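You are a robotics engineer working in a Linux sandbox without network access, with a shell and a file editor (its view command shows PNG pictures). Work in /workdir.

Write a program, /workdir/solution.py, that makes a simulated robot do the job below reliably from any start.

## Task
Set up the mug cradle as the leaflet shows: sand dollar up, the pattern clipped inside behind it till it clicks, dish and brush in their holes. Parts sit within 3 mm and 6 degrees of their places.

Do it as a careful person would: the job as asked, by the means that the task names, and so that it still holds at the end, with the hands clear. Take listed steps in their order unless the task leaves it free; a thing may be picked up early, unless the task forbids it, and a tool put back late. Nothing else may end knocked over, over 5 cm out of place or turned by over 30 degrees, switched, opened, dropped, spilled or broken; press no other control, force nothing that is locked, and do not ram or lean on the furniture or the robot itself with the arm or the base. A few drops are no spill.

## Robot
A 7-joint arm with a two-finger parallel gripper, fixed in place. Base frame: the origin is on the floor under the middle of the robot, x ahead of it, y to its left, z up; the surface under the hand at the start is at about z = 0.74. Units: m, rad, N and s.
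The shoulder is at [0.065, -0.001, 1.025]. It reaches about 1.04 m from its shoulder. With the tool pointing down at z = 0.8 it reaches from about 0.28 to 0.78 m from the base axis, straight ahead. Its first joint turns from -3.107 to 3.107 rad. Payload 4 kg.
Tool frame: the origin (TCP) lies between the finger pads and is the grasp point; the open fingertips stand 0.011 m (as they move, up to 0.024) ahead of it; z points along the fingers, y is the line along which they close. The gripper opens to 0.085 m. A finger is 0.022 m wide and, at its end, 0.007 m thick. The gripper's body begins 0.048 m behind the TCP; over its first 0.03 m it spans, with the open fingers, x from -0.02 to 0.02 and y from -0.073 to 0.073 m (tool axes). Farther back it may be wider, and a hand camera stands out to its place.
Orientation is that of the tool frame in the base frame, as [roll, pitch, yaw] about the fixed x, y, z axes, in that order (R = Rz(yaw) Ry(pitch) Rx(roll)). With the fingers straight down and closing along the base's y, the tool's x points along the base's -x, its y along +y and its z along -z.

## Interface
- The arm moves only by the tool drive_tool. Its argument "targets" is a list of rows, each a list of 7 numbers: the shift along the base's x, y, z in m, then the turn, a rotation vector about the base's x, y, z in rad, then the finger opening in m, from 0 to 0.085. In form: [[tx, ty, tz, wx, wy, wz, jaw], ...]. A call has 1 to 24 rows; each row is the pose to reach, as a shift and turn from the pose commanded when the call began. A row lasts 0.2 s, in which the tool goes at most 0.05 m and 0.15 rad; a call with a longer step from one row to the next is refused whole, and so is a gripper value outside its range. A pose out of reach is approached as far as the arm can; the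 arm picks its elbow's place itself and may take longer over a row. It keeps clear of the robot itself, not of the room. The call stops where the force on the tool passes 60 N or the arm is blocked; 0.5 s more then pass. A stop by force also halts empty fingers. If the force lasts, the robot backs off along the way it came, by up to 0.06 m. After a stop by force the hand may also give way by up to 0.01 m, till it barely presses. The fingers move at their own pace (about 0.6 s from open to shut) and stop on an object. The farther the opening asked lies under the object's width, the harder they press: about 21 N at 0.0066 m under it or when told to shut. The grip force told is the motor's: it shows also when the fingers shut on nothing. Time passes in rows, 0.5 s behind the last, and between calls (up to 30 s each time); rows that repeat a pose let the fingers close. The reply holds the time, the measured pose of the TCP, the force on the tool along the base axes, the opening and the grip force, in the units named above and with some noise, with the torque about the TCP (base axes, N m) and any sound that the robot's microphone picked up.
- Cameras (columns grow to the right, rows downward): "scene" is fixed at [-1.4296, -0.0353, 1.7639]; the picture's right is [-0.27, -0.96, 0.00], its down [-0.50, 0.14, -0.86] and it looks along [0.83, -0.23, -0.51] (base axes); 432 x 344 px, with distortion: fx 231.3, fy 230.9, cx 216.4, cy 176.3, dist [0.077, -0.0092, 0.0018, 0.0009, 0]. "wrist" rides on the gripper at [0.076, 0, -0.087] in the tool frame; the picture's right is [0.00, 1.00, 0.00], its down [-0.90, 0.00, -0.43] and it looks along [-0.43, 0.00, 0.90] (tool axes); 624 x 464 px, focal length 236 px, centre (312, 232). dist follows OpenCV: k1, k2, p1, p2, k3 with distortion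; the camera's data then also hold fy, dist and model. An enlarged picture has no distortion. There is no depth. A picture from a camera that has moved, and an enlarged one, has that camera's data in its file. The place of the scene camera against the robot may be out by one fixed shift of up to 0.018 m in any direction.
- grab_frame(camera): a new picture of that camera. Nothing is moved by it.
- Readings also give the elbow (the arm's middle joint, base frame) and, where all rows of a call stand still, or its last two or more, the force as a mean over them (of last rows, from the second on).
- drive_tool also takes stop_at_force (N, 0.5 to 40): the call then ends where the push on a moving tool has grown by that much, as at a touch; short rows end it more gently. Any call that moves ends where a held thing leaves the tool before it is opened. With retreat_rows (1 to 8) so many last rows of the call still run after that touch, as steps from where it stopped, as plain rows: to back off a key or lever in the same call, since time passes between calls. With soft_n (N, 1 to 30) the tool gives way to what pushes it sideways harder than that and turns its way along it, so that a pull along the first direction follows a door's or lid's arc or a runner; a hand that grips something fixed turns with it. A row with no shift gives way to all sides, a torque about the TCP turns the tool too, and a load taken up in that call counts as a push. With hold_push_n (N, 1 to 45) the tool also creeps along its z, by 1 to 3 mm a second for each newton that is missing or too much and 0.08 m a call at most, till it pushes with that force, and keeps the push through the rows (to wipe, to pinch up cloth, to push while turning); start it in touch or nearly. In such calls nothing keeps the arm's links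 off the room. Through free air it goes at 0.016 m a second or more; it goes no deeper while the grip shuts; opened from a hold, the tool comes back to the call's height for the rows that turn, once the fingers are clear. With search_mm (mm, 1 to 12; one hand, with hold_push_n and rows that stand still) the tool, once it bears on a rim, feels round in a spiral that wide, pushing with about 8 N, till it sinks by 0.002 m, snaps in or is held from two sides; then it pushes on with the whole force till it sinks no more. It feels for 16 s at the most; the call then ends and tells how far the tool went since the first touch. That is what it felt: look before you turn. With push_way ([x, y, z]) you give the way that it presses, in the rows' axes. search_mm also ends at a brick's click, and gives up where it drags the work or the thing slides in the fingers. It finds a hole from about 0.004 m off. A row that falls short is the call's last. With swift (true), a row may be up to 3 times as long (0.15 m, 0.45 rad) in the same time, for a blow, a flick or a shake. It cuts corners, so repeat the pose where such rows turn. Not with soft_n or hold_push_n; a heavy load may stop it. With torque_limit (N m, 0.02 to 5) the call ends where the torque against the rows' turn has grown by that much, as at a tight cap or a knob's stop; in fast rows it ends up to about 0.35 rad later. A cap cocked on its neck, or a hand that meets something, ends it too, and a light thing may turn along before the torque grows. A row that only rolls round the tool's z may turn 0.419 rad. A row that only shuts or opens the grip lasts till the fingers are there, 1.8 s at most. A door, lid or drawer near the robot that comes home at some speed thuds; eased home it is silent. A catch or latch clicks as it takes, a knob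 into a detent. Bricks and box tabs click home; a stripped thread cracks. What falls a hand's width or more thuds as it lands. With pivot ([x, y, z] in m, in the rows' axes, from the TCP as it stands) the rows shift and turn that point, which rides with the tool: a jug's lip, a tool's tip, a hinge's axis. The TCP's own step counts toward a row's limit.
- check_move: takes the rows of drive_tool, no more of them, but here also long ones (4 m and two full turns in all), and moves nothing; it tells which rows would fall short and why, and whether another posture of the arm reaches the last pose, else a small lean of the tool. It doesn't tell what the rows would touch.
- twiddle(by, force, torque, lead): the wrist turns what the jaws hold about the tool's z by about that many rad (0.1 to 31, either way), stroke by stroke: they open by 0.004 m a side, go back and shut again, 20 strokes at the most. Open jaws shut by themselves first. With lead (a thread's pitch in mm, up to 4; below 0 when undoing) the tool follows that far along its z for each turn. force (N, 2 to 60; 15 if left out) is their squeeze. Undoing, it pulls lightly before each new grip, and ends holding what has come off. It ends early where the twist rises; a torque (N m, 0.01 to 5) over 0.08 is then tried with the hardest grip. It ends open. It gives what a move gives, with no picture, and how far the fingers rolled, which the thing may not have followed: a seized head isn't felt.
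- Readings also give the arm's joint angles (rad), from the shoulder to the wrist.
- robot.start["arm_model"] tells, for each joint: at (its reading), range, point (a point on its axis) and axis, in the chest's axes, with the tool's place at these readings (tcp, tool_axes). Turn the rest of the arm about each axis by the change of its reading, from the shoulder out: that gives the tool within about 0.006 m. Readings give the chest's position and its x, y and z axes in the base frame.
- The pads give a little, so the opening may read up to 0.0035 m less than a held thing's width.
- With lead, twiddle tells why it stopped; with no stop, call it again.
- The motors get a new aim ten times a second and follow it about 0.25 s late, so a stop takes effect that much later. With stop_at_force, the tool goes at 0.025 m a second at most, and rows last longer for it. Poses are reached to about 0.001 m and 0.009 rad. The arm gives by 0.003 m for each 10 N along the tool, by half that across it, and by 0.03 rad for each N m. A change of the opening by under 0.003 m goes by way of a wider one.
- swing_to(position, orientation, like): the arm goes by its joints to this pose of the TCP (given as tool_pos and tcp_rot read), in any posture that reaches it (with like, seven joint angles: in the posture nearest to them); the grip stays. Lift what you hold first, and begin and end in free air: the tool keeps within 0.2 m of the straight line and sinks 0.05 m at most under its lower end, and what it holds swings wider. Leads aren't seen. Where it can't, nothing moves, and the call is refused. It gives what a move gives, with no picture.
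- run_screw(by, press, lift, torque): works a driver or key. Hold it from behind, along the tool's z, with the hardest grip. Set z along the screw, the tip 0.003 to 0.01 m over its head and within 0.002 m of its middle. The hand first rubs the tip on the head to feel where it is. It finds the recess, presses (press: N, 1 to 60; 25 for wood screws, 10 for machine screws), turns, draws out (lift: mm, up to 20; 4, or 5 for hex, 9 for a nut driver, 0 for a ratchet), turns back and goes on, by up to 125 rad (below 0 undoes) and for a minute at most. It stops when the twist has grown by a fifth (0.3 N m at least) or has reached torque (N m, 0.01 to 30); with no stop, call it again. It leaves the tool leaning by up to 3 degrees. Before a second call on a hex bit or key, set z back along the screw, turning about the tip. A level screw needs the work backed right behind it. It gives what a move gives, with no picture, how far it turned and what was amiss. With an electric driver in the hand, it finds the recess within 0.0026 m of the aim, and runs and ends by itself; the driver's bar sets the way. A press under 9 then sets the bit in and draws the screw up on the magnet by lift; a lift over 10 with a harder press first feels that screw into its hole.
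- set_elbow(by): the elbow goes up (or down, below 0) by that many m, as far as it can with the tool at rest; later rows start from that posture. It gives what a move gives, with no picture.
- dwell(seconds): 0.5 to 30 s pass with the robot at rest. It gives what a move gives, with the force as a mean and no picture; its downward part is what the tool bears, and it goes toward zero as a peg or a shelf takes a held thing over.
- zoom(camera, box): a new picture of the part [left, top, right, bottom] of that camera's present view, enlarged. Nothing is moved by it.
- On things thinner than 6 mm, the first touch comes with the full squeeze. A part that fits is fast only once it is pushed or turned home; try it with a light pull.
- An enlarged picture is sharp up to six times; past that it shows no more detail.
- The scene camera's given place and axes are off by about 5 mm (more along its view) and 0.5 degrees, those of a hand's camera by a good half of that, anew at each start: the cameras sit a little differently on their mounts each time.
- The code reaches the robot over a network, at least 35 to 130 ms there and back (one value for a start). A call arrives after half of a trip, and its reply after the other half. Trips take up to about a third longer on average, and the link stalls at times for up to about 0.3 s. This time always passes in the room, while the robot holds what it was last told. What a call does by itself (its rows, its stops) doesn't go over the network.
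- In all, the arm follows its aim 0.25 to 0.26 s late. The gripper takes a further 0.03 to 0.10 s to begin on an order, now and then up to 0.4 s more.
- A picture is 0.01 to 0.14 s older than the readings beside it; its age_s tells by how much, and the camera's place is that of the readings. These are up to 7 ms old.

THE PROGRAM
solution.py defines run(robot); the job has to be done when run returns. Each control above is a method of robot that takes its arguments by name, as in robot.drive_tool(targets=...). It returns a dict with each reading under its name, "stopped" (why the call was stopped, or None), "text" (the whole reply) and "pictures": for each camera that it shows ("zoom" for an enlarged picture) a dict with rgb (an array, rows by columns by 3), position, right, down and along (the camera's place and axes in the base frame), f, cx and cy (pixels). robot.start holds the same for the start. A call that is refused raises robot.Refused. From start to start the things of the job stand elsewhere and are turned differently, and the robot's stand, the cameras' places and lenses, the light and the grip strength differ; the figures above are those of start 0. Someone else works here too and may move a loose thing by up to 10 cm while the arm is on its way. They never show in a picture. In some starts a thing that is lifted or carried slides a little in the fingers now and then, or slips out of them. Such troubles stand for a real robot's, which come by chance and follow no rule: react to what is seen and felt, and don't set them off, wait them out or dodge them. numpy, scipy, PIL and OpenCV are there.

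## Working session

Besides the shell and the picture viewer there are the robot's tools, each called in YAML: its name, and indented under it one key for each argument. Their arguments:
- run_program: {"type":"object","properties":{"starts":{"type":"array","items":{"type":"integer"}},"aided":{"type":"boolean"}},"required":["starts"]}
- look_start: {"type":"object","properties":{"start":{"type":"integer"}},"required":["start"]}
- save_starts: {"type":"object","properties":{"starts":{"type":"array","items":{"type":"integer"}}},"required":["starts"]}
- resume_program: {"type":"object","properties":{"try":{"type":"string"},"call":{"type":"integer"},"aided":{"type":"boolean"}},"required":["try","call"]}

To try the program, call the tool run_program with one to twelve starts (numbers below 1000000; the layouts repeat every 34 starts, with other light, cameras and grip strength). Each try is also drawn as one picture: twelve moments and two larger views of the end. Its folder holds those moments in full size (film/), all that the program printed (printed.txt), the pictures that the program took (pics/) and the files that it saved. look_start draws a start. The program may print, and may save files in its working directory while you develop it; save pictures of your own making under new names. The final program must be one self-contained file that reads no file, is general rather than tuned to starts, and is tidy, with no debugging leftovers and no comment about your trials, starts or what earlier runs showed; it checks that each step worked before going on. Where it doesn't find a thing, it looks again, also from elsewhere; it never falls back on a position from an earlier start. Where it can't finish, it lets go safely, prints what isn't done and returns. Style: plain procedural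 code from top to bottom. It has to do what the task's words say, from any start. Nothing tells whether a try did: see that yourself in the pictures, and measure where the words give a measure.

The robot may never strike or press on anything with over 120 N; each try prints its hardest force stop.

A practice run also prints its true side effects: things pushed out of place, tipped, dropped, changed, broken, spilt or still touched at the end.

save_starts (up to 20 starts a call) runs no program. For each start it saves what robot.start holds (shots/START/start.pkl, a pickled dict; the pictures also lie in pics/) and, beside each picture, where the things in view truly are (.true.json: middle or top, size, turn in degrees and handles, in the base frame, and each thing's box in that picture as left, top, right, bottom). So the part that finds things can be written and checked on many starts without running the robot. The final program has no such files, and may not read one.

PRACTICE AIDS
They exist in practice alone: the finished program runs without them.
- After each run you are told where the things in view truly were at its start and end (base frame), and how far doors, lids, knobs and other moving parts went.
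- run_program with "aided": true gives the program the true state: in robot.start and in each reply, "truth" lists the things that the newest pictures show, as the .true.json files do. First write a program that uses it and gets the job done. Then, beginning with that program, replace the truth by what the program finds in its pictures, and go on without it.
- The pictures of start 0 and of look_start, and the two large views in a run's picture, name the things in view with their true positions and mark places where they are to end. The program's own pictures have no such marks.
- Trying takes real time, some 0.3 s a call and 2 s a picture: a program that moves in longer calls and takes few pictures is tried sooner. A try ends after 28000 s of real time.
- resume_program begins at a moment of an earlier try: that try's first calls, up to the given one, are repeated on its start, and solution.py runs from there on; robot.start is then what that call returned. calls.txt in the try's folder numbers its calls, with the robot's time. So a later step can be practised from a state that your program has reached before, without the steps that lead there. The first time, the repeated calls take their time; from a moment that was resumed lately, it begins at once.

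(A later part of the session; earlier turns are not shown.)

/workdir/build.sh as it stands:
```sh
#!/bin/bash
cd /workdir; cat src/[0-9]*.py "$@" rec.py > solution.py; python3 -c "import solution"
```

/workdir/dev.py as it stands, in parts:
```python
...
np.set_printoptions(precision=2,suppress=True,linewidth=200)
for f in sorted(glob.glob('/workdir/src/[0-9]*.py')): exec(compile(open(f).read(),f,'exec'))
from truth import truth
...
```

```bash
cd /workdir; cp -r src src_ctx7b; cat src/10_geometry.py src/40_camera.py src/50_base.py
```

```text
"""Sets up the glass painting cradle: saddles, pegs, mug, pattern clip, dish and brush.

Poses are 4 x 4 matrices in the robot's base frame; lengths are in metres.
"""
from collections import namedtuple
from functools import cache

import cv2
import numpy as np
from scipy.ndimage import gaussian_filter1d
from scipy.spatial import ConvexHull
from scipy.spatial.transform import Rotation

MM = 0.001
DEG = np.pi / 180
X, Y, Z = np.eye(3)
TABLE = 0.74
WIDE = 0.085
MOST_TRIES = 10
MAST = np.array([[(-0.075, 0.145, 0.7), (-0.025, 0.195, 1.6)], [(-0.06, 0.07, 1.49), (0.05, 0.27, 1.62)]])

Grip = namedtuple("Grip", "cost pose width opening")
state = {}


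class Trouble(Exception):
    """A step did not work out."""


# ---------------------------------------------------------------- geometry

def unit(v):
    return v / (np.linalg.norm(v, axis=-1, keepdims=True) + 1e-12)


def ramp(value, low, high):
    return np.clip((value - low) / (high - low), 0, 1)


def shift(v):
    pose = np.eye(4)
    pose[:3, 3] = v
    return pose


def turn(rotvec):
    pose = np.eye(4)
    pose[:3, :3] = cv2.Rodrigues(np.asarray(rotvec, float))[0]
    return pose


def rotvec_of(pose):
    return Rotation.from_matrix(pose[:3, :3]).as_rotvec()


def frame(origin, z, x):
    """The pose at origin with the given z axis and its x axis as near to x as can be."""
    z = unit(np.asarray(z, float))
    x = unit(x - z * (x @ z))
    pose = shift(origin)
    pose[:3, :3] = np.column_stack([x, np.cross(z, x), z])
    return pose


def inverse(pose):
    return np.linalg.inv(pose)


def apply(pose, points):
    return np.asarray(points) @ pose[:3, :3].T + pose[:3, 3]


def heading(angle):
    return np.stack([np.cos(angle), np.sin(angle), np.zeros_like(angle)], -1)


def bearing(v):
    return np.arctan2(v[1], v[0])


def angle_between(a, b):
    return np.arccos(np.clip(unit(a) @ unit(b), -1, 1))


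def gap(a, b):
    """Distance and angle between two poses."""
    return np.linalg.norm(a[:3, 3] - b[:3, 3]), np.linalg.norm(rotvec_of(inverse(a) @ b))


def ring(radius, z, count=36):
    return heading(np.arange(count) * 2 * np.pi / count) * radius + Z * z


def box(xs, ys, zs):
    return np.array([[x, y, z] for x in xs for y in ys for z in zs], float)


def box_distances(boxes, points):
    """For each box, given by its low and high corner, the distance to the nearest of the points."""
    outside = np.maximum(np.maximum(boxes[:, None, 0] - points, points - boxes[:, None, 1]), 0)
    return np.sqrt(np.min(np.sum(outside ** 2, 2), 1))


def lathe(profile):
    """The points of a round convex body from (radius, height) pairs in mm."""
    return np.vstack([ring(r, z) for r, z in profile]) * MM


# ---------------------------------------------------------------- the hand camera

def camera_of(picture):
    return frame(picture["position"], picture["along"], np.array(picture["right"]))


def project(view, points, eye=None):
    """Where points of the base frame lie in a picture."""
    local = apply(inverse(view["tool"] @ (state["eye"] if eye is None else eye)), points)
    return view["f"] * local[..., :2] / np.maximum(local[..., 2:], 0.005) + view["centre"]


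def on_level(view, pixels, height):
    """Where the rays through the pixels meet a level plane."""
    camera = view["tool"] @ state["eye"]
    flat = (np.asarray(pixels, float) - view["centre"]) / view["f"]
    rays = flat @ camera[:3, :2].T + camera[:3, 2]
    return camera[:3, 3] + rays * (height - camera[2, 3]) / np.minimum(rays[..., 2:], -1e-3)


def sample(image, pixels):
    pixels = pixels.astype(np.float32)
    return cv2.remap(image, pixels[..., 0], pixels[..., 1], cv2.INTER_LINEAR)


def silhouette(view, pieces, pose):
    """The mask that convex pieces cover in a picture."""
    mask = np.zeros(view["rgb"].shape[:2], np.uint8)
    for piece in pieces:
        pixels = np.clip(project(view, apply(pose, piece)), -1e4, 1e4)
        cv2.fillConvexPoly(mask, cv2.convexHull(np.round(pixels * 8).astype(np.int32)), 1, shift=3)
    return mask


def fingertip(opening):
    """How far the fingertips stand ahead of the TCP."""
    return -0.033 + np.sqrt(0.057 ** 2 - (opening / 2 - 0.006) ** 2)


def hand_pieces(opening):
    """The pieces of the gripper that show in its own pictures."""
    half, tip = opening / 2, fingertip(opening)
    finger = [box((-0.0115, 0.0115), (half - 0.001, half + 0.007), (tip - 0.04, tip - 0.0022)),
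              box((-0.0115, 0.0115), (half, half + 0.0125), (tip - 0.04, tip - 0.011)),
              np.vstack([box((-0.016, 0.016), (half, half + 0.03), (tip - 0.04,)),
                         box((-0.021, 0.021), (half - 0.003, half + 0.034), (tip - 0.052,)),
                         box((-0.021, 0.021), (0.005, 0.075), (-0.085,))])]
    return finger + [piece * [1, -1, 1] for piece in finger] + [box((-0.03, 0.03), (-0.035, 0.035), (-0.09, -0.06))]


def make_view(picture, tool, opening):
    view = {"rgb": cv2.GaussianBlur(picture["rgb"].astype(np.float32), (0, 0), 0.7), "tool": tool,
            "f": picture["f"], "centre": np.array([picture["cx"], picture["cy"]]) - 0.5}
    view["free"] = 1 - silhouette(view, hand_pieces(opening), tool).astype(np.float32)
    return view


def snap(robot, points=None):
    """Takes a picture with the hand camera, enlarged round the points if any are given.

    The arm may creep after its last reading; the camera's place tells how far since the first picture there.
    """
    if points is None:
        picture = robot.grab_frame(camera="wrist")["pictures"]["wrist"]
    else:
        size = state["lens"]["size"]
        pixels = np.clip(project({**state["lens"], "tool": state["tool"]}, points), 0, size)
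        half = size / 2 * np.clip(np.max((np.ptp(pixels, axis=0) + 12) / size), 0.2, 1)
        middle = np.clip((pixels.min(0) + pixels.max(0)) / 2, half, size - half)
        window = [int(round(v)) for v in (*(middle - half), *(middle + half))]
        picture = robot.zoom(camera="wrist", box=window)["pictures"]["zoom"]
    camera = camera_of(picture)
    state["tool"] = camera @ state.setdefault("first picture", inverse(camera) @ state["tool"])
    return make_view(picture, state["tool"], state["opening"])


def uncovered(view, skip=()):
    """The view with all known things masked out, but for the named ones and the mug's clear handle."""
    poses = {**state["seen"], **({state["held"]: view["tool"] @ state["grip"]} if state["held"] else {})}
    hidden = np.zeros(view["free"].shape, np.uint8)
    for name, pose in poses.items():
        if name not in skip and name not in state["lost"] and apply(inverse(view["tool"] @ state["eye"]), pose[:3, 3])[2] > 0.04:
            hidden |= silhouette(view, [piece for piece in body(KINDS[name]) if piece is not LOOP], pose)
    return {**view, "free": view["free"] * (1 - hidden)}


def image_normals(view, points, tangents, outward):
    """The pixels of edge points, and the edges' outward normals in the picture."""
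    pixels = project(view, points)
    normals = unit(project(view, points + 1e-4 * tangents) - pixels)[:, ::-1] * [1, -1]
    side = np.sum(normals * (project(view, points + 1e-4 * outward) - pixels), 1)
    return pixels, normals * np.where(side < 0, -1, 1)[:, None]


def search_edges(view, points, pixels, normals, reach, response, least):
    """Looks along each normal for the peak of a response; gives the matches as a dict."""
    if not len(points):
        return {"view": view, "points": points, "normals": normals, "visible": 0, "pixels": pixels}
    offsets = np.arange(-reach - 4, reach + 4.01, 0.25)
    track = pixels[:, None] + offsets[None, :, None] * normals[:, None]
    score = response(track)[:, 16:-16]
    offsets = offsets[16:-16]
    peak = np.argmax(score * (1 - 0.4 * (offsets / reach) ** 2), 1)
    rows = np.arange(len(peak))
    for _ in range(4):
        peak = np.clip(peak, 1, len(offsets) - 2)
        around = score[rows[:, None], peak[:, None] + [-1, 0, 1]]
        summit, peak = peak, peak + np.argmax(around, 1) - 1
    before, at, after = around.T
    found = offsets[summit] + 0.125 * (after - before) / np.maximum(2 * at - before - after, 1e-6)
    visible = sample(view["free"], track[:, 8:-8]).min(1) > 0.99
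    good = visible & (at > least) & (summit == peak)
    return {"view": view, "points": points[good], "normals": normals[good], "visible": int(visible.sum()),
            "pixels": (pixels + found[:, None] * normals)[good]}


def match_edges(view, pose, edges, colour, reach):
    """Matches edges, given as points, directions in which a colour grows (or any changes), and their faces' normals."""
    points, outward, facing = edges
    outward, facing = outward @ pose[:3, :3].T, facing @ pose[:3, :3].T
    pixels, normals = image_normals(view, apply(pose, points), np.cross(outward, facing), outward)

    def growth(track):
        change = 4 * gaussian_filter1d(sample(view["rgb"], track), 1.6, axis=1, order=1)
        return np.linalg.norm(change, axis=2) if colour is None else change @ colour

    return search_edges(view, points, pixels, normals, reach, growth, 3)


def misfit(matches, pose, eye=None):
    """How far, in pixels, the model's edges lie from the matched ones."""
    return np.concatenate([np.sum((project(m["view"], apply(pose, m["points"]), eye) - m["pixels"]) * m["normals"], 1)
                           for m in matches])


def robust_fit(residual, values, spread, scale):
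    """Gauss-Newton with outlier weights; spread is how far each value may be expected from zero."""
    for _ in range(5):
        error = residual(values)
        jacobian = np.column_stack([(residual(values + 1e-5 * e) - error) / 1e-5 for e in np.eye(len(values))]) * spread
        weight = 0.25 / (scale ** 2 + error ** 2)
        normal = jacobian.T @ (jacobian * weight[:, None]) + np.eye(len(values))
        values = values - spread * np.linalg.solve(normal, jacobian.T @ (weight * error) + values / spread)
    return values


def nudge(values):
    return shift(values[:3]) @ turn(values[3:6])


def agreement(matches, pose, within=1.0, trust=0):
    """The share of the visible model edges that were found where the pose puts them; trust counts where few show."""
    visible = sum(m["visible"] for m in matches)
    return (np.sum(abs(misfit(matches, pose)) < within) + trust * max(20 - visible, 0)) / max(visible, 20)


# ---------------------------------------------------------------- finding the cradle base

def rectangle_edges(middle, half, spacing):
    points, normals = [], []
    for across, along, (a, b) in ((X, Y, half), (Y, X, half[::-1])):
        for side in (-1, 1):
            for t in np.linspace(-b + 3 * MM, b - 3 * MM, max(5, int(2 * b / spacing))):
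                points.append(middle + side * a * across + t * along)
                normals.append(side * across)
    return np.array(points), np.array(normals)


@cache
def base_edges():
    """The edges of the base's top face, with directions towards the bright wood."""
    points, normals = rectangle_edges(np.zeros(3), BASE_HALF, 8 * MM)
    edges = [(points, -normals)]
    for name, middle in HOLES.items():
        bore = BORES.get(KINDS[name])
        edges.append((middle + ring(bore, 0, 24), ring(1, 0, 24)) if bore else rectangle_edges(middle, SLOT_HALF, 5 * MM))
    return np.vstack([e[0] for e in edges]), np.vstack([e[1] for e in edges]), Z


def level_grid(middle, half, cell):
    steps = np.arange(-round(half / cell), round(half / cell) + 1) * cell
    return middle + steps[None, :, None] * X + steps[:, None, None] * Y


def woodiness(rgb):
    return ramp((rgb[..., 0] - rgb[..., 2]) / (rgb[..., 0] + 10), 0.15, 0.3)


def spot_base(view):
    """The likeliest pose of the base in a picture, and its score up to 1."""
    cell, half = 2.5 * MM, 72
    middle = on_level(view, [view["rgb"].shape[1] / 2, view["rgb"].shape[0] / 3], state["table"] + BASE_THICK)
    ground = level_grid(middle, 0.55, cell)
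    pixels = project(view, ground)
    rgb, free = sample(view["rgb"], pixels), sample(view["free"], pixels) > 0.99
    wood = woodiness(rgb) * free
    disc = cv2.getStructuringElement(cv2.MORPH_ELLIPSE, (11, 11))
    grey = rgb[..., :2].mean(2)
    closed = cv2.morphologyEx(grey, cv2.MORPH_CLOSE, disc)
    dark = np.clip((closed - grey) / (closed + 10), 0, 0.3) * cv2.morphologyEx(wood, cv2.MORPH_CLOSE, disc) * free
    x, y = np.meshgrid(*[np.arange(-half, half + 1) * cell] * 2)
    face = ((abs(x) < BASE_HALF[0]) & (abs(y) < BASE_HALF[1])).astype(np.float32)
    cuts = np.zeros_like(face)
    for name, (a, b, _) in HOLES.items():
        if KINDS[name] == "saddle":
            cuts += (abs(x - a) < SLOT_HALF[0]) & (abs(y - b) < SLOT_HALF[1])
        elif name != "dish":
            cuts += 3 * (np.hypot(x - a, y - b) < BORES[KINDS[name]])
    cuts = (cuts / cuts.sum() - face / face.sum()) / 0.3
    best = (-1, None)
    for degrees in range(0, 360, 4):
        spin = cv2.getRotationMatrix2D((half, half), -degrees, 1)
        score = (cv2.matchTemplate(dark, cv2.warpAffine(cuts, spin, cuts.shape), cv2.TM_CCORR)
                 * cv2.matchTemplate(wood, cv2.warpAffine(face / face.sum(), spin, cuts.shape), cv2.TM_CCORR))
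        _, top, _, (column, row) = cv2.minMaxLoc(score)
        if top > best[0]:
            best = (top, shift(ground[row + half, column + half]) @ turn(Z * degrees * DEG))
    return best[1], best[0]


def fit_base(views, pose, reaches=(6, 4, 2, 1.5), calibrate=False):
    """Refines the base's pose; with calibrate also its height and the camera's place on the hand."""
    spread = np.r_[0.02, 0.02, 0.1 * MM if calibrate else 1e-6, 1e-6, 1e-6, 0.1,
                   np.repeat([4 * MM, 0.01], 3) * (1 if calibrate else 1e-4)]
    values, eye = np.zeros(12), state["eye"]
    for reach in reaches:
        matches = [match_edges(view, pose @ nudge(values), base_edges(), [0.8, 0.4, -0.2], reach) for view in views]
        values = robust_fit(lambda v: misfit(matches, pose @ nudge(v), eye @ nudge(v[6:])), values, spread, reach / 5)
        if calibrate:
            state["eye"] = eye @ nudge(values[6:])
    return pose @ nudge(values), agreement(matches, pose @ nudge(values))
```

```bash
cd /workdir; cat src/55_outline.py src/60_travel.py
```

```text
# ---------------------------------------------------------------- fitting parts to pictures

def likeness(kind, rgb):
    """How well colours suit a kind of part, from 0 to 1."""
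    r, g, b = np.moveaxis(rgb * state["gain"] + 1, -1, 0)
    if kind == "saddle":
        return ramp(r, 150, 115) * ramp((r - g) / r, 0.1, 0.2) * ramp((r - g) / r, 0.56, 0.48)
    if kind == "peg":
        return ramp((r - g) / r, 0.3, 0.42) * ramp(r - g, 35, 55) * ramp((g - b) / r, 0.3, 0.22)
    green = (g - r) / np.maximum(b - r, 1)
    if kind == "clip":
        return ramp((b - r) / b, 0.15, 0.35) * ramp(b - g, 3, 12) * ramp(green, 0.55, 0.45)
    handle = ramp((b - r) / b, 0.04 + r / 1500, 0.08 + r / 600) * ramp(b - g, -3, 4) * ramp(green, 0.32, 0.42)
    return np.maximum(handle, ramp((r - b) / r, 0.62, 0.74) * ramp((g - b) / r, 0.22, 0.3))


def outline(view, pieces, pose):
    """Points of a shape that lie on its outline in a picture, their pixels and outward normals."""
    hulls, points, normals, owner = [], [], [], []
    for number, piece in enumerate(pieces):
        pixels = np.clip(project(view, apply(pose, piece)), -3e3, 3e3).astype(np.float32)
        order = cv2.convexHull(pixels, returnPoints=False).ravel()
        order = np.r_[order, order[0]]
        sides = np.diff(pixels[order], axis=0)
        outward = unit(sides[:, ::-1] * [1, -1])
        length = np.r_[0, np.cumsum(np.linalg.norm(sides, axis=1))]
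        place = np.interp(np.linspace(0, length[-1], 140, endpoint=False), length, np.arange(len(order)))
        side, part = np.minimum(place.astype(int), len(sides) - 1), (place % 1)[:, None]
        points.append(piece[order[side]] * (1 - part) + piece[order[side + 1]] * part)
        normals.append(outward[side])
        owner.append(np.full(len(side), number))
        hulls.append((outward, np.sum(outward * pixels[order[:-1]], 1)))
    points, normals, owner = np.vstack(points), np.vstack(normals), np.concatenate(owner)
    pixels = project(view, apply(pose, points))
    keep = np.ones(len(points), bool)
    for number, (outward, offset) in enumerate(hulls):
        keep &= (owner == number) | (((pixels + 2 * normals) @ outward.T - offset).max(1) > 0)
    return points[keep], pixels[keep], normals[keep]


def match_outline(view, kind, pose, reach, floor):
    points, pixels, normals = outline(view, SHAPES[kind], pose)
    shown = apply(pose, points)[:, 2] > floor
    if kind == "brush":
        shown &= abs(points[:, 2] - 113 * MM) > 13 * MM
    if kind == "clip":
        shown &= (points[:, 2] > 12 * MM) | (towards_camera(view, pose, points)[:, 2] < (0.985 if state["held"] == kind else 0.93))

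    def colour_edge(track):
        rgb = sample(view["rgb"], track)
        like = likeness(kind, rgb)
        change = 4 * np.linalg.norm(gaussian_filter1d(rgb, 1.6, axis=1, order=1), axis=2)
        gate = np.roll(like, 10, 1) * (1 - 0.8 * np.roll(like, -12, 1))
        return change * cv2.dilate(gate, np.ones((1, 7)))

    return search_edges(view, points[shown], pixels[shown], normals[shown], reach, colour_edge, 3)


def match_rim(view, pose, reach):
    """Matches the mug's rim, which shows as a thin dark line."""
    points, radial = ring(RIM_RADIUS, MUG_HEIGHT, 120), ring(1, 0, 120) @ pose[:3, :3].T
    pixels, normals = image_normals(view, apply(pose, points), np.cross(radial, pose[:3, 2]), radial)
    width = np.median(abs(np.sum((project(view, apply(pose, points) + 2.6 * MM * radial) - pixels) * normals, 1)))
    sigma = np.clip(width / 2.2, 0.8, 3) * 4

    def dark_line(track):
        return sigma ** 2 * gaussian_filter1d(np.log(sample(view["rgb"], track).mean(2) + 20), sigma, axis=1, order=2)

    shown = towards_camera(view, pose, points)[:, 2] > 0.3
    return search_edges(view, points[shown], pixels[shown], normals[shown], reach, dark_line, 0.04)


def towards_camera(view, pose, points):
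    """Directions from points of a part to the camera, in the part's frame."""
    return unit((inverse(pose) @ view["tool"] @ state["eye"])[:3, 3] - points)


def match_emblem(view, pose, reach):
    """Matches the white sand dollar on the mug."""
    points, outward, facing = wall_edges(EMBLEM + [0, 0.7 * MM], 55.7 * MM)
    shown = np.sum(towards_camera(view, pose, points) * facing, 1) > 0.3
    return match_edges(view, pose, (points[shown], outward[shown], facing[shown]), [-1, 0, 0], reach)


def match_card(view, pose, reach):
    """Matches the edges of the clip's card and of the black sand dollar on it."""
    view = {**view, "free": view["free"] * (1 - silhouette(view, SHAPES["clip"], pose))}
    back, matches = inverse(CLIP_SEAT), []
    for figure, colour in ((CARD, None), (EMBLEM, [1, 0, 0])):
        points, outward, facing = wall_edges(figure, 51.4 * MM)
        edges = apply(back, points), outward @ back[:3, :3].T, facing @ back[:3, :3].T
        matches.append(match_edges(view, pose, edges, colour, reach))
    return matches


def match_ferrule(view, pose, reach):
    """Matches the two ends of the brush's steel band."""
    points, facing = lathe([(5.4, 102), (4.2, 124)]), np.vstack([ring(1, 0)] * 2)
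    shown = np.sum(towards_camera(view, pose, points) * facing, 1) > 0.4
    return match_edges(view, pose, (points[shown], Z * np.ones((shown.sum(), 1)), facing[shown]), [1, 0, -1], reach)


def match_part(view, kind, pose, reach, floor):
    if kind in MUGS:
        return [match_rim(view, pose, reach), match_emblem(view, pose, reach)]
    if kind == "dish":
        return [match_edges(view, pose, (ring(radius * MM, 24 * MM, 60), ring(side, 0, 60), Z), [0, 0, 1], reach)
                for radius, side in ((22.1, 1), (24.9, -1))]
    details = match_card(view, pose, reach) if kind == "clip" else [match_ferrule(view, pose, reach)] * (kind == "brush")
    return [match_outline(view, kind, pose, reach, floor)] + details


def fit_part(views, kind, pose, spread, pivot=None, reaches=(14, 8, 4, 2.5), trust=0):
    """Refines a part's pose and gives its agreement; spread is the leeway (mm, degrees) in the pivot's axes."""
    middle = pose @ shift(np.vstack(SHAPES[kind]).mean(0))
    pivot = middle if pivot is None else pivot
    local, values = inverse(pivot) @ pose, np.zeros(6)
    spread = np.array(spread) * np.repeat([MM, DEG], 3) + 1e-6
    floor = state["table"] + (BASE_THICK + MM) * (pose[2, 2] > 0.7)
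    grain = max(1, np.mean([0.3 * MM * view["f"] / gap(view["tool"] @ state["eye"], middle)[0] for view in views]))
    for reach in np.array(reaches) * grain:
        matches = [m for view in views for m in match_part(view, kind, pose, reach, floor)]
        values = robust_fit(lambda v: misfit(matches, pivot @ nudge(v) @ local), values, spread, reach / 4)
        pose = pivot @ nudge(values) @ local
    return pose, agreement(matches, pose, 1.5 * grain, trust)


# ---------------------------------------------------------------- moving through free air

def obstacles(skip=()):
    clouds = [apply(pose, surface_points(KINDS[name])) for name, pose in state["seen"].items() if name not in skip]
    return np.vstack(clouds + [np.zeros((1, 3))])


def hand_boxes(opening):
    """Boxes round fingers, knuckles, palm, camera and wrist, as low and high corners in the tool frame."""
    half, tip = opening / 2, fingertip(opening)
    wide = 0.06 + 0.15 * opening
    return np.array([[(-0.011, half, tip - 0.04), (0.011, half + 0.011, tip)],
                     [(-0.011, -half - 0.011, tip - 0.04), (0.011, -half, tip)],
                     [(-0.018, half, -0.048), (0.018, half + 0.031, tip - 0.038)],
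                     [(-0.018, -half - 0.031, -0.048), (0.018, -half, tip - 0.038)],
                     [(-0.02, -wide, -0.11), (0.02, wide, -0.048)],
                     [(-0.038, -0.045, -0.15), (0.038, 0.045, -0.075)],
                     [(0.03, -0.045, -0.135), (0.098, 0.045, -0.075)],
                     [(-0.045, -0.045, -0.36), (0.045, 0.045, -0.15)]])


def headroom(points):
    """The height of points over the boards, and over the leaflet that leans behind the cradle."""
    offset = points - state["middle"]
    behind, aside = offset @ state["back"], offset @ np.cross(Z, state["back"])
    leaflet = np.clip((behind - 0.17) * 1.37, 0, 0.28) * (abs(aside) < 0.28)
    return points[..., 2] - state["table"] - np.maximum(leaflet, BOARD_THICK)


def clearance(tool, opening, cloud, gripping=False):
    """How far the hand stays from the cloud and from what lies under it.

    The fingers may come nearer than the rest, and for gripping they may go down to the table.
    """
    boxes = hand_boxes(opening)
    corners = apply(tool, boxes[:, np.indices((2, 2, 2)).reshape(3, -1).T, np.arange(3)])
    heights = headroom(corners)
    if gripping:
        heights[:4] = corners[:4, :, 2] - state["table"]
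    room = np.minimum(box_distances(boxes, apply(inverse(tool), cloud)), heights.min(1))
    return min(4 * max(room[:2].min(), 0), room[:2].min() + 8 * MM, room[2:].min())


def loaded_clearance(tool, cloud):
    """The clearance of the hand together with what it holds."""
    room = clearance(tool, max(state["opening"], state["jaw"]), cloud)
    if state["held"]:
        load, part = surface_points(KINDS[state["held"]]), tool @ state["grip"]
        bounds = np.array([[piece.min(0), piece.max(0)] for piece in body(KINDS[state["held"]])])
        room = min(room, box_distances(bounds, apply(inverse(part), cloud)).min(), headroom(apply(part, load)).min())
    return room


def path_clearance(path):
    cloud = obstacles()
    return np.array([loaded_clearance(forward(joints)[0], cloud) for joints in path])


def raised(joints, height):
    """A posture like the given one with the TCP at least that high, drawn in or out as reach demands."""
    tool = forward(joints)[0]
    if tool[2, 3] >= height:
        return joints
    outward = unit((tool[:3, 3] - state["shoulder"]) * [1, 1, 0])
    for pull in (0, -0.03, 0.03, -0.06, 0.06, -0.1, -0.15):
        found = solve_joints(shift(Z * (height - tool[2, 3]) + outward * pull) @ tool, joints)
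        if found is not None and found[3] > 0.3:
            return found
    return joints


def joint_path(corners, pace):
    """Postures through the corners, a row apart, with a gentle start and end."""
    fine = np.vstack([np.linspace(a, b, 12) for a, b in zip(corners, corners[1:])])
    tools = [forward(joints)[0] for joints in fine]
    steps = np.array([gap(a, b) for a, b in zip(tools, tools[1:])]) / [0.044, 0.135]
    rows = np.r_[0, np.cumsum(np.maximum(steps.max(1), abs(np.diff(fine, axis=0)).max(1) / 0.15))] / pace
    count = int(np.ceil(rows[-1])) + 2
    speed = np.minimum(1, np.minimum(np.arange(1, count + 1), np.arange(count, 0, -1)) / 3)
    marks = np.cumsum(speed) / speed.sum() * rows[-1]
    return np.column_stack([np.interp(marks, rows, column) for column in fine.T])


def raise_elbow(robot):
    if abs(state["joints"][2] * np.sin(state["joints"][1])) > 0.4:
        check_hold(note(robot.set_elbow(by=0.3)))


def swing(robot, poses, path):
    """Follows a path by the joints, in stages; a stage that the robot refuses is driven instead."""
    ends = np.linspace(-1, len(path) - 1, len(path) // 8 + 2).astype(int)
    for last, row in zip(ends, ends[1:]):
        orientation = Rotation.from_matrix(poses[row][:3, :3]).as_euler("xyz").tolist()
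        try:
            reply = note(robot.swing_to(position=poses[row][:3, 3].tolist(), orientation=orientation, like=path[row].tolist()))
            state["aim"] = state["tool"] if reply["stopped"] else poses[row]
            check_hold(reply)
        except robot.Refused:
            reply = drive(robot, line(state["aim"], poses[last + 1]) + poses[last + 2:row + 1])
        if reply["stopped"]:
            raise Trouble("the arm met something on its way")


def travel(robot, pose, joints):
    """Takes the tool over everything on the table to a pose, arriving in the given posture."""
    raise_elbow(robot)
    start, best = state["joints"], (-1, None)
    ends = path_clearance([start, joints])
    for height in (0, 0.2, 0.26, 0.32, 0.38):
        level = state["table"] + height
        path = joint_path([start, raised(start, level), raised(joints, level), joints], 0.8 if state["held"] else 1)
        tips = np.array([forward(q)[0][:3, 3] for q in path])
        away = np.linalg.norm(tips[:, None] - [state["tool"][:3, 3], pose[:3, 3]], axis=2)
        margin = np.min(path_clearance(path) - np.minimum(0.04, (ends + 0.2 * away).min(1) - 0.003))
        if margin > best[0]:
            best = (margin, path)
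        if margin > 0:
            break
    path = best[1]
    poses = [forward(q)[0] for q in path[:-1]] + [pose]
    dbg("travel", len(path), height, best[0], joints)
    if start[5] * joints[5] < 0:
        swing(robot, poses, path)
    elif drive(robot, poses + [pose] * 2)["stopped"]:
        raise Trouble("the arm met something on its way")
    elif gap(state["tool"], pose) @ np.array([1, 0.1]) > 0.006 or abs(state["joints"] - joints)[4:].max() > 2:
        nearest = int(np.argmin([gap(state["tool"], p) @ np.array([1, 0.3]) for p in poses]))
        swing(robot, poses[nearest:], path[nearest:])


def effort(joints, origin):
    """The cost of going to a posture from another."""
    return strain(joints) + 0.15 * abs(joints - origin).max() + 0.6 * (joints[5] * origin[5] < 0)


def look_from(robot, place, target, roll=None):
    """Brings the camera to a place, or as near to it as it reaches, facing the target."""
    sight = inverse(frame(state["eye"][:3, 3], [-0.2, 0, 1], X))
    cloud, best = obstacles(), (np.inf, None, None)
    for pull in (0, 0.04, -0.04, 0.08, -0.08, 0.12, 0.18, -0.14, 0.26):
        origin = place - heading(bearing(place)) * pull
        for angle in np.arange(-180, 180, 20) * DEG:
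            cost = 12 * abs(pull) + (0 if roll is None else abs(angle - roll))
            tool = frame(origin, target - origin, heading(bearing(place) + angle)) @ sight
            if cost < best[0] and loaded_clearance(tool, cloud) > 0.03:
                for joints in postures(tool):
                    best = min(best, (cost + effort(joints, state["joints"]), tool, joints), key=lambda way: way[0])
    if best[1] is None:
        raise Trouble("no place to look from is in reach")
    travel(robot, best[1], best[2])
```

```bash
cd /workdir; for r in runs/0[3-4]*; do grep -h -o "the [a-z ]* slipped out" $r/dbg.txt 2>/dev/null | sed "s|^|${r#*start} |" ; done | sort -u | cut -d' ' -f2- | sort | uniq -c; grep -l -E "(clip|mug|dish) slipped out" runs/*/dbg.txt; ls runs | sed 's/.*start//' | sort -un | wc -l; cat > mkfinal.py <<'EOF'
import glob,re
s=''.join(open(f).read() for f in sorted(glob.glob('/workdir/src/[0-9]*.py')))
s=re.sub(r'^ *for pose, share in sorted\(fits, key=lambda f: -f\[1\]\)\[:1\]:\n','',s,flags=re.M)
s=re.sub(r'^ *dbg\(.*\)\n','',s,flags=re.M)
s=s.rstrip('\n')+'\n'
assert 'dbg' not in s
open('/workdir/solution.py','w').write(s)
EOF
python3 mkfinal.py; python3 -m pyflakes solution.py; python3 -m pycodestyle --max-line-length=135 solution.py | head; awk 'length>130' solution.py | wc -l; wc -l solution.py
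```

```text
      7 the brush slipped out
      6 the foot peg slipped out
      6 the front saddle slipped out
      6 the handle peg slipped out
      9 the rear saddle slipped out
runs/021_start10/dbg.txt
97
6
1974 solution.py
python3.13: No module named pyflakes
python3.13: No module named pycodestyle
```

run_program:
  starts: [153,154,155,156,157,158,159,160,161,162,163,164]

```text
start 153: the program ran to its end; ended at 851 s after 448 calls; force stops 0; side effects: none; picture: runs/050_start153/film.png
truly, at the start (base frame, m): cradle base middle [0.352, 0.522, 0.75], turned -45.0 degrees; notched saddle middle [0.075, 0.747, 0.779], turned -42.0 degrees; red peg middle [0.135, 0.612, 0.787], turned -42.0 degrees; notched saddle middle [0.12, 0.707, 0.779], turned -42.0 degrees; red peg middle [0.216, 0.701, 0.787], turned -42.0 degrees; frosted glass mug middle [0.527, 0.345, 0.805], turned -24.0 degrees; paint dish middle [0.49, 0.237, 0.77], turned -44.0 degrees; chubby blue brush middle [0.558, 0.178, 0.821], turned -44.0 degrees; pattern clip middle [0.682, 0.325, 0.816], turned -44.0 degrees
truly, at the end (base frame, m): cradle base middle [0.352, 0.522, 0.75], turned -45.0 degrees; notched saddle middle [0.344, 0.513, 0.783], turned 135.0 degrees; red peg middle [0.395, 0.589, 0.791], turned -87.0 degrees; notched saddle middle [0.307, 0.55, 0.783], turned -45.0 degrees; red peg middle [0.279, 0.578, 0.791], turned -67.0 degrees; frosted glass mug middle [0.333, 0.553, 0.837], turned -135.0 degrees; paint dish middle [0.378, 0.425, 0.762], turned -149.0 degrees; chubby blue brush middle [0.464, 0.494, 0.825], turned -29.0 degrees; pattern clip middle [0.332, 0.525, 0.889], turned -135.0 degrees; cradle parts board middle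 [0.127, 0.7, 0.749], turned -42.0 degrees
Trouble: the rear saddle slipped out of the fingers.
Trouble: the rear saddle slipped out of the fingers.
Trouble: the rear saddle slipped out of the fingers.
Trouble: the rear saddle slipped out of the fingers.
The cradle is set up.

start 154: the program ran to its end; ended at 693 s after 349 calls; force stops 0; side effects: none; picture: runs/050_start154/film.png
truly, at the start (base frame, m): cradle base middle [0.246, 0.486, 0.75], turned -45.0 degrees; notched saddle middle [-0.044, 0.751, 0.779], turned -48.0 degrees; red peg middle [0.002, 0.611, 0.787], turned -48.0 degrees; notched saddle middle [-0.004, 0.707, 0.779], turned -48.0 degrees; red peg middle [0.091, 0.691, 0.787], turned -48.0 degrees; frosted glass mug middle [0.419, 0.304, 0.805], turned -25.0 degrees; paint dish middle [0.38, 0.197, 0.77], turned -45.0 degrees; chubby blue brush middle [0.448, 0.136, 0.821], turned -45.0 degrees; pattern clip middle [0.573, 0.283, 0.816], turned -45.0 degrees; mug board middle [0.444, 0.26, 0.789], turned -45.0 degrees
truly, at the end (base frame, m): cradle base middle [0.246, 0.487, 0.75], turned -45.0 degrees; notched saddle middle [0.238, 0.478, 0.783], turned 135.0 degrees; red peg middle [0.288, 0.554, 0.791], turned -93.0 degrees; notched saddle middle [0.201, 0.514, 0.783], turned 135.0 degrees; red peg middle [0.173, 0.543, 0.791], turned -92.0 degrees; frosted glass mug middle [0.225, 0.519, 0.837], turned -135.0 degrees; paint dish middle [0.273, 0.39, 0.762], turned -150.0 degrees; chubby blue brush middle [0.358, 0.46, 0.825], turned -40.0 degrees; pattern clip middle [0.225, 0.491, 0.889], turned -135.0 degrees; cradle parts board middle [0.003, 0.699, 0.749], turned -48.0 degrees
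Trouble: the brush slipped out of the fingers.
The cradle is set up.

start 155: the program ran to its end; ended at 515 s after 277 calls; force stops 0; side effects: none; picture: runs/050_start155/film.png
truly, at the start (base frame, m): cradle base middle [0.352, 0.451, 0.75], turned -45.0 degrees; notched saddle middle [0.033, 0.715, 0.779], turned -27.0 degrees; red peg middle [0.126, 0.6, 0.787], turned -27.0 degrees; notched saddle middle [0.086, 0.688, 0.779], turned -27.0 degrees; red peg middle [0.18, 0.707, 0.787], turned -27.0 degrees; frosted glass mug middle [0.548, 0.289, 0.805], turned -27.0 degrees; paint dish middle [0.506, 0.184, 0.77], turned -47.0 degrees; chubby blue brush middle [0.57, 0.121, 0.821], turned -47.0 degrees; pattern clip middle [0.702, 0.262, 0.816], turned -47.0 degrees
truly, at the end (base frame, m): cradle base middle [0.352, 0.451, 0.75], turned -45.0 degrees; notched saddle middle [0.344, 0.443, 0.783], turned 135.0 degrees; red peg middle [0.395, 0.518, 0.791], turned -92.0 degrees; notched saddle middle [0.307, 0.479, 0.783], turned -45.0 degrees; red peg middle [0.279, 0.507, 0.791], turned -72.0 degrees; frosted glass mug middle [0.332, 0.483, 0.837], turned -135.0 degrees; paint dish middle [0.379, 0.353, 0.762], turned -153.0 degrees; chubby blue brush middle [0.465, 0.424, 0.825], turned -32.0 degrees; pattern clip middle [0.331, 0.455, 0.889], turned -135.0 degrees; cradle parts board middle [0.095, 0.683, 0.749], turned -27.0 degrees
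truly, parts that move: brown carton back bottom flap turns from 90 (shut) to 0 (open) degrees: 0 at the start, 0 to 0 on the way, 0 at the end
The cradle is set up.

start 156: the program ran to its end; ended at 547 s after 294 calls; force stops 0; side effects: none; picture: runs/050_start156/film.png
truly, at the start (base frame, m): cradle base middle [0.419, 0.465, 0.75], turned 44.0 degrees; notched saddle middle [0.101, 0.767, 0.779], turned -55.0 degrees; red peg middle [0.129, 0.622, 0.787], turned -55.0 degrees; notched saddle middle [0.135, 0.718, 0.779], turned -55.0 degrees; red peg middle [0.227, 0.691, 0.787], turned -55.0 degrees; frosted glass mug middle [0.56, 0.304, 0.805], turned -25.0 degrees; paint dish middle [0.522, 0.197, 0.77], turned -45.0 degrees; chubby blue brush middle [0.589, 0.136, 0.821], turned -45.0 degrees; pattern clip middle [0.714, 0.283, 0.816], turned -45.0 degrees; cradle parts board middle [0.141, 0.71, 0.749], turned -55.0 degrees
truly, at the end (base frame, m): cradle base middle [0.419, 0.464, 0.75], turned 44.0 degrees; notched saddle middle [0.428, 0.456, 0.783], turned -137.0 degrees; red peg middle [0.353, 0.509, 0.791], turned -80.0 degrees; notched saddle middle [0.39, 0.42, 0.783], turned -136.0 degrees; red peg middle [0.361, 0.393, 0.791], turned -95.0 degrees; frosted glass mug middle [0.388, 0.445, 0.837], turned -46.0 degrees; paint dish middle [0.517, 0.489, 0.762], turned -102.0 degrees; chubby blue brush middle [0.449, 0.575, 0.825], turned -23.0 degrees; pattern clip middle [0.415, 0.444, 0.889], turned -47.0 degrees; mug board middle [0.585, 0.26, 0.789], turned -45.0 degrees
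The cradle is set up.

start 157: the program ran to its end; ended at 510 s after 277 calls; force stops 0; side effects: none; picture: runs/050_start157/film.png
truly, at the start (base frame, m): cradle base middle [0.423, 0.451, 0.75], turned -45.0 degrees; notched saddle middle [0.14, 0.734, 0.779], turned -49.0 degrees; red peg middle [0.184, 0.593, 0.787], turned -49.0 degrees; notched saddle middle [0.179, 0.689, 0.779], turned -49.0 degrees; red peg middle [0.274, 0.672, 0.787], turned -49.0 degrees; frosted glass mug middle [0.627, 0.309, 0.805], turned -55.0 degrees; paint dish middle [0.568, 0.186, 0.77], turned -51.0 degrees; chubby blue brush middle [0.629, 0.12, 0.821], turned -51.0 degrees; pattern clip middle [0.769, 0.252, 0.816], turned -51.0 degrees; mug board middle [0.638, 0.243, 0.789], turned -51.0 degrees
truly, at the end (base frame, m): cradle base middle [0.423, 0.451, 0.75], turned -45.0 degrees; notched saddle middle [0.415, 0.443, 0.783], turned 135.0 degrees; red peg middle [0.466, 0.518, 0.791], turned -54.0 degrees; notched saddle middle [0.378, 0.479, 0.783], turned -45.0 degrees; red peg middle [0.35, 0.508, 0.791], turned -94.0 degrees; frosted glass mug middle [0.403, 0.483, 0.837], turned -135.0 degrees; paint dish middle [0.449, 0.355, 0.767], turned -114.0 degrees; chubby blue brush middle [0.534, 0.425, 0.825], turned -34.0 degrees; pattern clip middle [0.402, 0.455, 0.889], turned -135.0 degrees; cradle parts board middle [0.186, 0.681, 0.749], turned -49.0 degrees
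The cradle is set up.

start 158: the program ran to its end; ended at 499 s after 258 calls; force stops 0; side effects: none; picture: runs/050_start158/film.png
truly, at the start (base frame, m): cradle base middle [0.31, 0.47, 0.75], turned -46.0 degrees; notched saddle middle [-0.009, 0.751, 0.779], turned -38.0 degrees; notched saddle middle [0.038, 0.714, 0.779], turned -38.0 degrees; red peg middle [0.134, 0.714, 0.787], turned -38.0 degrees; frosted glass mug middle [0.497, 0.315, 0.805], turned -28.0 degrees; paint dish middle [0.452, 0.21, 0.77], turned -48.0 degrees; chubby blue brush middle [0.516, 0.146, 0.821], turned -48.0 degrees; pattern clip middle [0.649, 0.285, 0.816], turned -48.0 degrees; mug board middle [0.52, 0.27, 0.789], turned -48.0 degrees
truly, at the end (base frame, m): cradle base middle [0.31, 0.47, 0.75], turned -46.0 degrees; notched saddle middle [0.265, 0.499, 0.783], turned 134.0 degrees; red peg middle [0.353, 0.537, 0.791], turned -104.0 degrees; notched saddle middle [0.302, 0.462, 0.783], turned 134.0 degrees; red peg middle [0.238, 0.528, 0.791], turned -84.0 degrees; frosted glass mug middle [0.292, 0.501, 0.837], turned -136.0 degrees; paint dish middle [0.336, 0.373, 0.762], turned -154.0 degrees; chubby blue brush middle [0.422, 0.442, 0.825], turned -55.0 degrees; pattern clip middle [0.291, 0.473, 0.889], turned -136.0 degrees; cradle parts board middle [0.046, 0.708, 0.749], turned -38.0 degrees
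The cradle is set up.

start 159: the program ran to its end; ended at 793 s after 450 calls; force stops 0; side effects: none; picture: runs/050_start159/film.png
truly, at the start (base frame, m): cradle base middle [0.387, 0.416, 0.75], turned -45.0 degrees; notched saddle middle [0.106, 0.687, 0.779], turned -58.0 degrees; red peg middle [0.127, 0.541, 0.787], turned -58.0 degrees; notched saddle middle [0.138, 0.636, 0.779], turned -58.0 degrees; red peg middle [0.229, 0.604, 0.787], turned -58.0 degrees; frosted glass mug middle [0.548, 0.235, 0.805], turned -25.0 degrees; paint dish middle [0.51, 0.128, 0.77], turned -45.0 degrees; chubby blue brush middle [0.578, 0.068, 0.821], turned -45.0 degrees; pattern clip middle [0.703, 0.214, 0.816], turned -45.0 degrees; cradle parts board middle [0.143, 0.628, 0.749], turned -58.0 degrees
truly, at the end (base frame, m): cradle base middle [0.387, 0.416, 0.75], turned -45.0 degrees; notched saddle middle [0.379, 0.407, 0.784], turned 135.0 degrees; red peg middle [0.43, 0.483, 0.791], turned -123.0 degrees; notched saddle middle [0.342, 0.444, 0.783], turned -45.0 degrees; frosted glass mug middle [0.367, 0.448, 0.838], turned -134.0 degrees; paint dish middle [0.414, 0.319, 0.762], turned -156.0 degrees; chubby blue brush middle [0.5, 0.389, 0.825], turned -31.0 degrees; pattern clip middle [0.365, 0.419, 0.89], turned -134.0 degrees; mug board middle [0.573, 0.191, 0.789], turned -45.0 degrees
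truly, parts that move: brown carton left bottom flap turns from 90 (shut) to 0 (open) degrees: 0 at the start, 0 to 0 on the way, 0 at the end; brown carton front bottom flap turns from 90 (shut) to 0 (open) degrees: 0 at the start, 0 to 0 on the way, 0 at the end; brown carton left wall turns from 90 (shut) to 0 (open) degrees: 2 at the start, 2 to 2 on the way, 2 at the end; brown carton back bottom flap turns from 90 (shut) to 0 (open) degrees: 0 at the start, 0 to 0 on the way, 0 at the end; brown carton back wall turns from 90 (shut) to 0 (open) degrees: 178 at the start, 178 to 178 on the way, 178 at the end; brown carton left top flap turns from 90 (shut) to 0 (open) degrees: 0 at the start, 0 to 0 on the way, 0 at the end
Trouble: the clip does not click.
The cradle is set up.

start 160: the program ran to its end; ended at 563 s after 303 calls; force stops 0; side effects: none; picture: runs/050_start160/film.png
truly, at the start (base frame, m): cradle base middle [0.39, 0.422, 0.75], turned -127.0 degrees; notched saddle middle [0.131, 0.73, 0.779], turned -51.0 degrees; red peg middle [0.17, 0.587, 0.787], turned -51.0 degrees; notched saddle middle [0.169, 0.683, 0.779], turned -51.0 degrees; red peg middle [0.263, 0.663, 0.787], turned -51.0 degrees; frosted glass mug middle [0.602, 0.298, 0.805], turned -67.0 degrees; paint dish middle [0.547, 0.165, 0.77], turned -51.0 degrees; pattern clip middle [0.748, 0.231, 0.816], turned -51.0 degrees; mug board middle [0.617, 0.222, 0.789], turned -51.0 degrees
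truly, at the end (base frame, m): cradle base middle [0.39, 0.422, 0.75], turned -127.0 degrees; notched saddle middle [0.38, 0.429, 0.784], turned -127.0 degrees; red peg middle [0.462, 0.389, 0.791], turned -118.0 degrees; notched saddle middle [0.411, 0.47, 0.783], turned -127.0 degrees; red peg middle [0.435, 0.503, 0.791], turned -77.0 degrees; frosted glass mug middle [0.419, 0.447, 0.837], turned 143.0 degrees; paint dish middle [0.296, 0.382, 0.762], turned 22.0 degrees; chubby blue brush middle [0.379, 0.307, 0.825], turned 2.0 degrees; pattern clip middle [0.392, 0.444, 0.889], turned 143.0 degrees; cradle parts board middle [0.175, 0.675, 0.749], turned -51.0 degrees; leaflet middle [0.617, 0.638, 0.873], turned -49.0 degrees
The cradle is set up.

start 161: the program ran to its end; ended at 516 s after 281 calls; force stops 0; side effects: none; picture: runs/050_start161/film.png
truly, at the start (base frame, m): cradle base middle [0.458, 0.416, 0.75], turned -45.0 degrees; notched saddle middle [0.192, 0.673, 0.779], turned -56.0 degrees; red peg middle [0.217, 0.527, 0.787], turned -56.0 degrees; notched saddle middle [0.226, 0.623, 0.779], turned -56.0 degrees; frosted glass mug middle [0.628, 0.229, 0.805], turned -27.0 degrees; paint dish middle [0.587, 0.122, 0.77], turned -47.0 degrees; chubby blue brush middle [0.652, 0.06, 0.821], turned -47.0 degrees; pattern clip middle [0.782, 0.203, 0.816], turned -47.0 degrees; cradle parts board middle [0.231, 0.614, 0.749], turned -56.0 degrees
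truly, at the end (base frame, m): cradle base middle [0.458, 0.416, 0.75], turned -45.0 degrees; notched saddle middle [0.45, 0.408, 0.783], turned 135.0 degrees; red peg middle [0.501, 0.483, 0.791], turned -61.0 degrees; notched saddle middle [0.413, 0.444, 0.783], turned -45.0 degrees; red peg middle [0.385, 0.472, 0.791], turned -81.0 degrees; frosted glass mug middle [0.438, 0.448, 0.837], turned -135.0 degrees; paint dish middle [0.486, 0.318, 0.762], turned -111.0 degrees; chubby blue brush middle [0.57, 0.388, 0.825], turned -32.0 degrees; pattern clip middle [0.438, 0.42, 0.889], turned -135.0 degrees; cradle parts board middle [0.231, 0.614, 0.749], turned -56.0 degrees
The cradle is set up.

start 162: the program ran to its end; ended at 550 s after 285 calls; force stops 0; side effects: none; picture: runs/050_start162/film.png
truly, at the start (base frame, m): cradle base middle [0.281, 0.471, 0.75], turned 127.0 degrees; notched saddle middle [0.023, 0.751, 0.779], turned -42.0 degrees; notched saddle middle [0.068, 0.71, 0.779], turned -42.0 degrees; red peg middle [0.164, 0.705, 0.787], turned -42.0 degrees; frosted glass mug middle [0.504, 0.329, 0.805], turned -33.0 degrees; paint dish middle [0.451, 0.228, 0.77], turned -53.0 degrees; chubby blue brush middle [0.509, 0.159, 0.821], turned -53.0 degrees; pattern clip middle [0.654, 0.286, 0.816], turned -53.0 degrees; mug board middle [0.523, 0.282, 0.789], turned -53.0 degrees
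truly, at the end (base frame, m): cradle base middle [0.282, 0.471, 0.75], turned 127.0 degrees; notched saddle middle [0.291, 0.478, 0.784], turned -53.0 degrees; red peg middle [0.23, 0.41, 0.791], turned -95.0 degrees; notched saddle middle [0.323, 0.437, 0.783], turned 127.0 degrees; red peg middle [0.347, 0.405, 0.791], turned -95.0 degrees; frosted glass mug middle [0.297, 0.437, 0.837], turned 38.0 degrees; chubby blue brush middle [0.174, 0.512, 0.825], turned 54.0 degrees; pattern clip middle [0.301, 0.464, 0.889], turned 38.0 degrees; mug board middle [0.523, 0.282, 0.789], turned -53.0 degrees
The cradle is set up.

start 163: the program ran to its end; ended at 539 s after 290 calls; force stops 0; side effects: none; picture: runs/050_start163/film.png
truly, at the start (base frame, m): cradle base middle [0.414, 0.417, 0.75], turned 55.0 degrees; notched saddle middle [0.121, 0.682, 0.779], turned -62.0 degrees; red peg middle [0.132, 0.535, 0.787], turned -62.0 degrees; notched saddle middle [0.15, 0.629, 0.779], turned -62.0 degrees; red peg middle [0.238, 0.591, 0.787], turned -62.0 degrees; frosted glass mug middle [0.575, 0.246, 0.805], turned -30.0 degrees; paint dish middle [0.528, 0.142, 0.77], turned -50.0 degrees; chubby blue brush middle [0.59, 0.077, 0.821], turned -50.0 degrees; pattern clip middle [0.727, 0.212, 0.816], turned -50.0 degrees; cradle parts board middle [0.154, 0.621, 0.749], turned -62.0 degrees
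truly, at the end (base frame, m): cradle base middle [0.414, 0.417, 0.75], turned 55.0 degrees; notched saddle middle [0.424, 0.41, 0.783], turned -125.0 degrees; red peg middle [0.371, 0.336, 0.791], turned -107.0 degrees; notched saddle middle [0.394, 0.368, 0.783], turned -125.0 degrees; red peg middle [0.341, 0.447, 0.791], turned -87.0 degrees; frosted glass mug middle [0.386, 0.392, 0.837], turned -35.0 degrees; paint dish middle [0.505, 0.46, 0.762], turned -95.0 degrees; chubby blue brush middle [0.422, 0.532, 0.825], turned -35.0 degrees; pattern clip middle [0.414, 0.396, 0.889], turned -35.0 degrees; mug board middle [0.597, 0.2, 0.789], turned -50.0 degrees
truly, parts that move: brown carton back bottom flap turns from 90 (shut) to 0 (open) degrees: 0 at the start, 0 to 0 on the way, 0 at the end
The cradle is set up.

start 164: the program ran to its end; ended at 1066 s after 498 calls; force stops 0; side effects: none; picture: runs/050_start164/film.png
truly, at the start (base frame, m): cradle base middle [0.447, 0.361, 0.75], turned 48.0 degrees; notched saddle middle [0.111, 0.66, 0.779], turned -36.0 degrees; red peg middle [0.186, 0.533, 0.787], turned -36.0 degrees; notched saddle middle [0.16, 0.625, 0.779], turned -36.0 degrees; red peg middle [0.256, 0.63, 0.787], turned -36.0 degrees; frosted glass mug middle [0.624, 0.233, 0.805], turned -137.0 degrees; paint dish middle [0.564, 0.099, 0.77], turned -43.0 degrees; chubby blue brush middle [0.634, 0.042, 0.821], turned -43.0 degrees; pattern clip middle [0.753, 0.193, 0.816], turned -43.0 degrees; cradle parts board middle [0.168, 0.619, 0.749], turned -36.0 degrees
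truly, at the end (base frame, m): cradle base middle [0.441, 0.371, 0.75], turned 48.0 degrees; notched saddle middle [0.443, 0.316, 0.782], turned -163.0 degrees; red peg middle [0.368, 0.42, 0.793], turned -76.0 degrees; notched saddle middle [0.415, 0.324, 0.783], turned -132.0 degrees; red peg middle [0.381, 0.29, 0.794], turned -97.0 degrees; frosted glass mug middle [0.416, 0.419, 0.801], turned -42.0 degrees; paint dish middle [0.564, 0.099, 0.77], turned -43.0 degrees; chubby blue brush middle [0.634, 0.042, 0.821], turned -43.0 degrees; pattern clip middle [0.753, 0.193, 0.816], turned -43.0 degrees; mug board middle [0.626, 0.165, 0.789], turned -43.0 degrees; leaflet middle [0.603, 0.581, 0.873], turned -48.0 degrees
Trouble: the front saddle slipped out of the fingers.
Trouble: the mug is not where it was.
Trouble: the rear saddle is not where it was.
Trouble: the rear saddle is not where it was.
Trouble: the rear saddle is not where it was.
Trouble: the rear saddle is not where it was.
Trouble: the rear saddle is not where it was.
Trouble: the place is out of reach.
Trouble: the place is out of reach.
Trouble: the place is out of reach.
Trouble: the place is out of reach.
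Trouble: the place is out of reach.
Trouble: the arm met something on its way.
Trouble: the place is out of reach.
Trouble: the place is out of reach.
Trouble: the front saddle is not where it was.
Trouble: the front saddle is not where it was.
Trouble: the front saddle is not where it was.
Not done: front saddle, foot peg, handle peg, mug, clip, dish, brush.
```

```bash
cd /workdir; cp solution.py final_v1.py; ./build.sh; ls runs/050_start157 runs/050_start157/pics | head -12; head -3 runs/050_start157/calls.txt | cut -c1-300
```

```text
runs/050_start157:
calls.txt
film
film.png
pics
printed.txt
solution.py

runs/050_start157/pics:
000_scene.json
000_scene.png
000_wrist.json
1 0.0 s grab_frame
2 2.2 s set_elbow
3 7.5 s drive_tool
```

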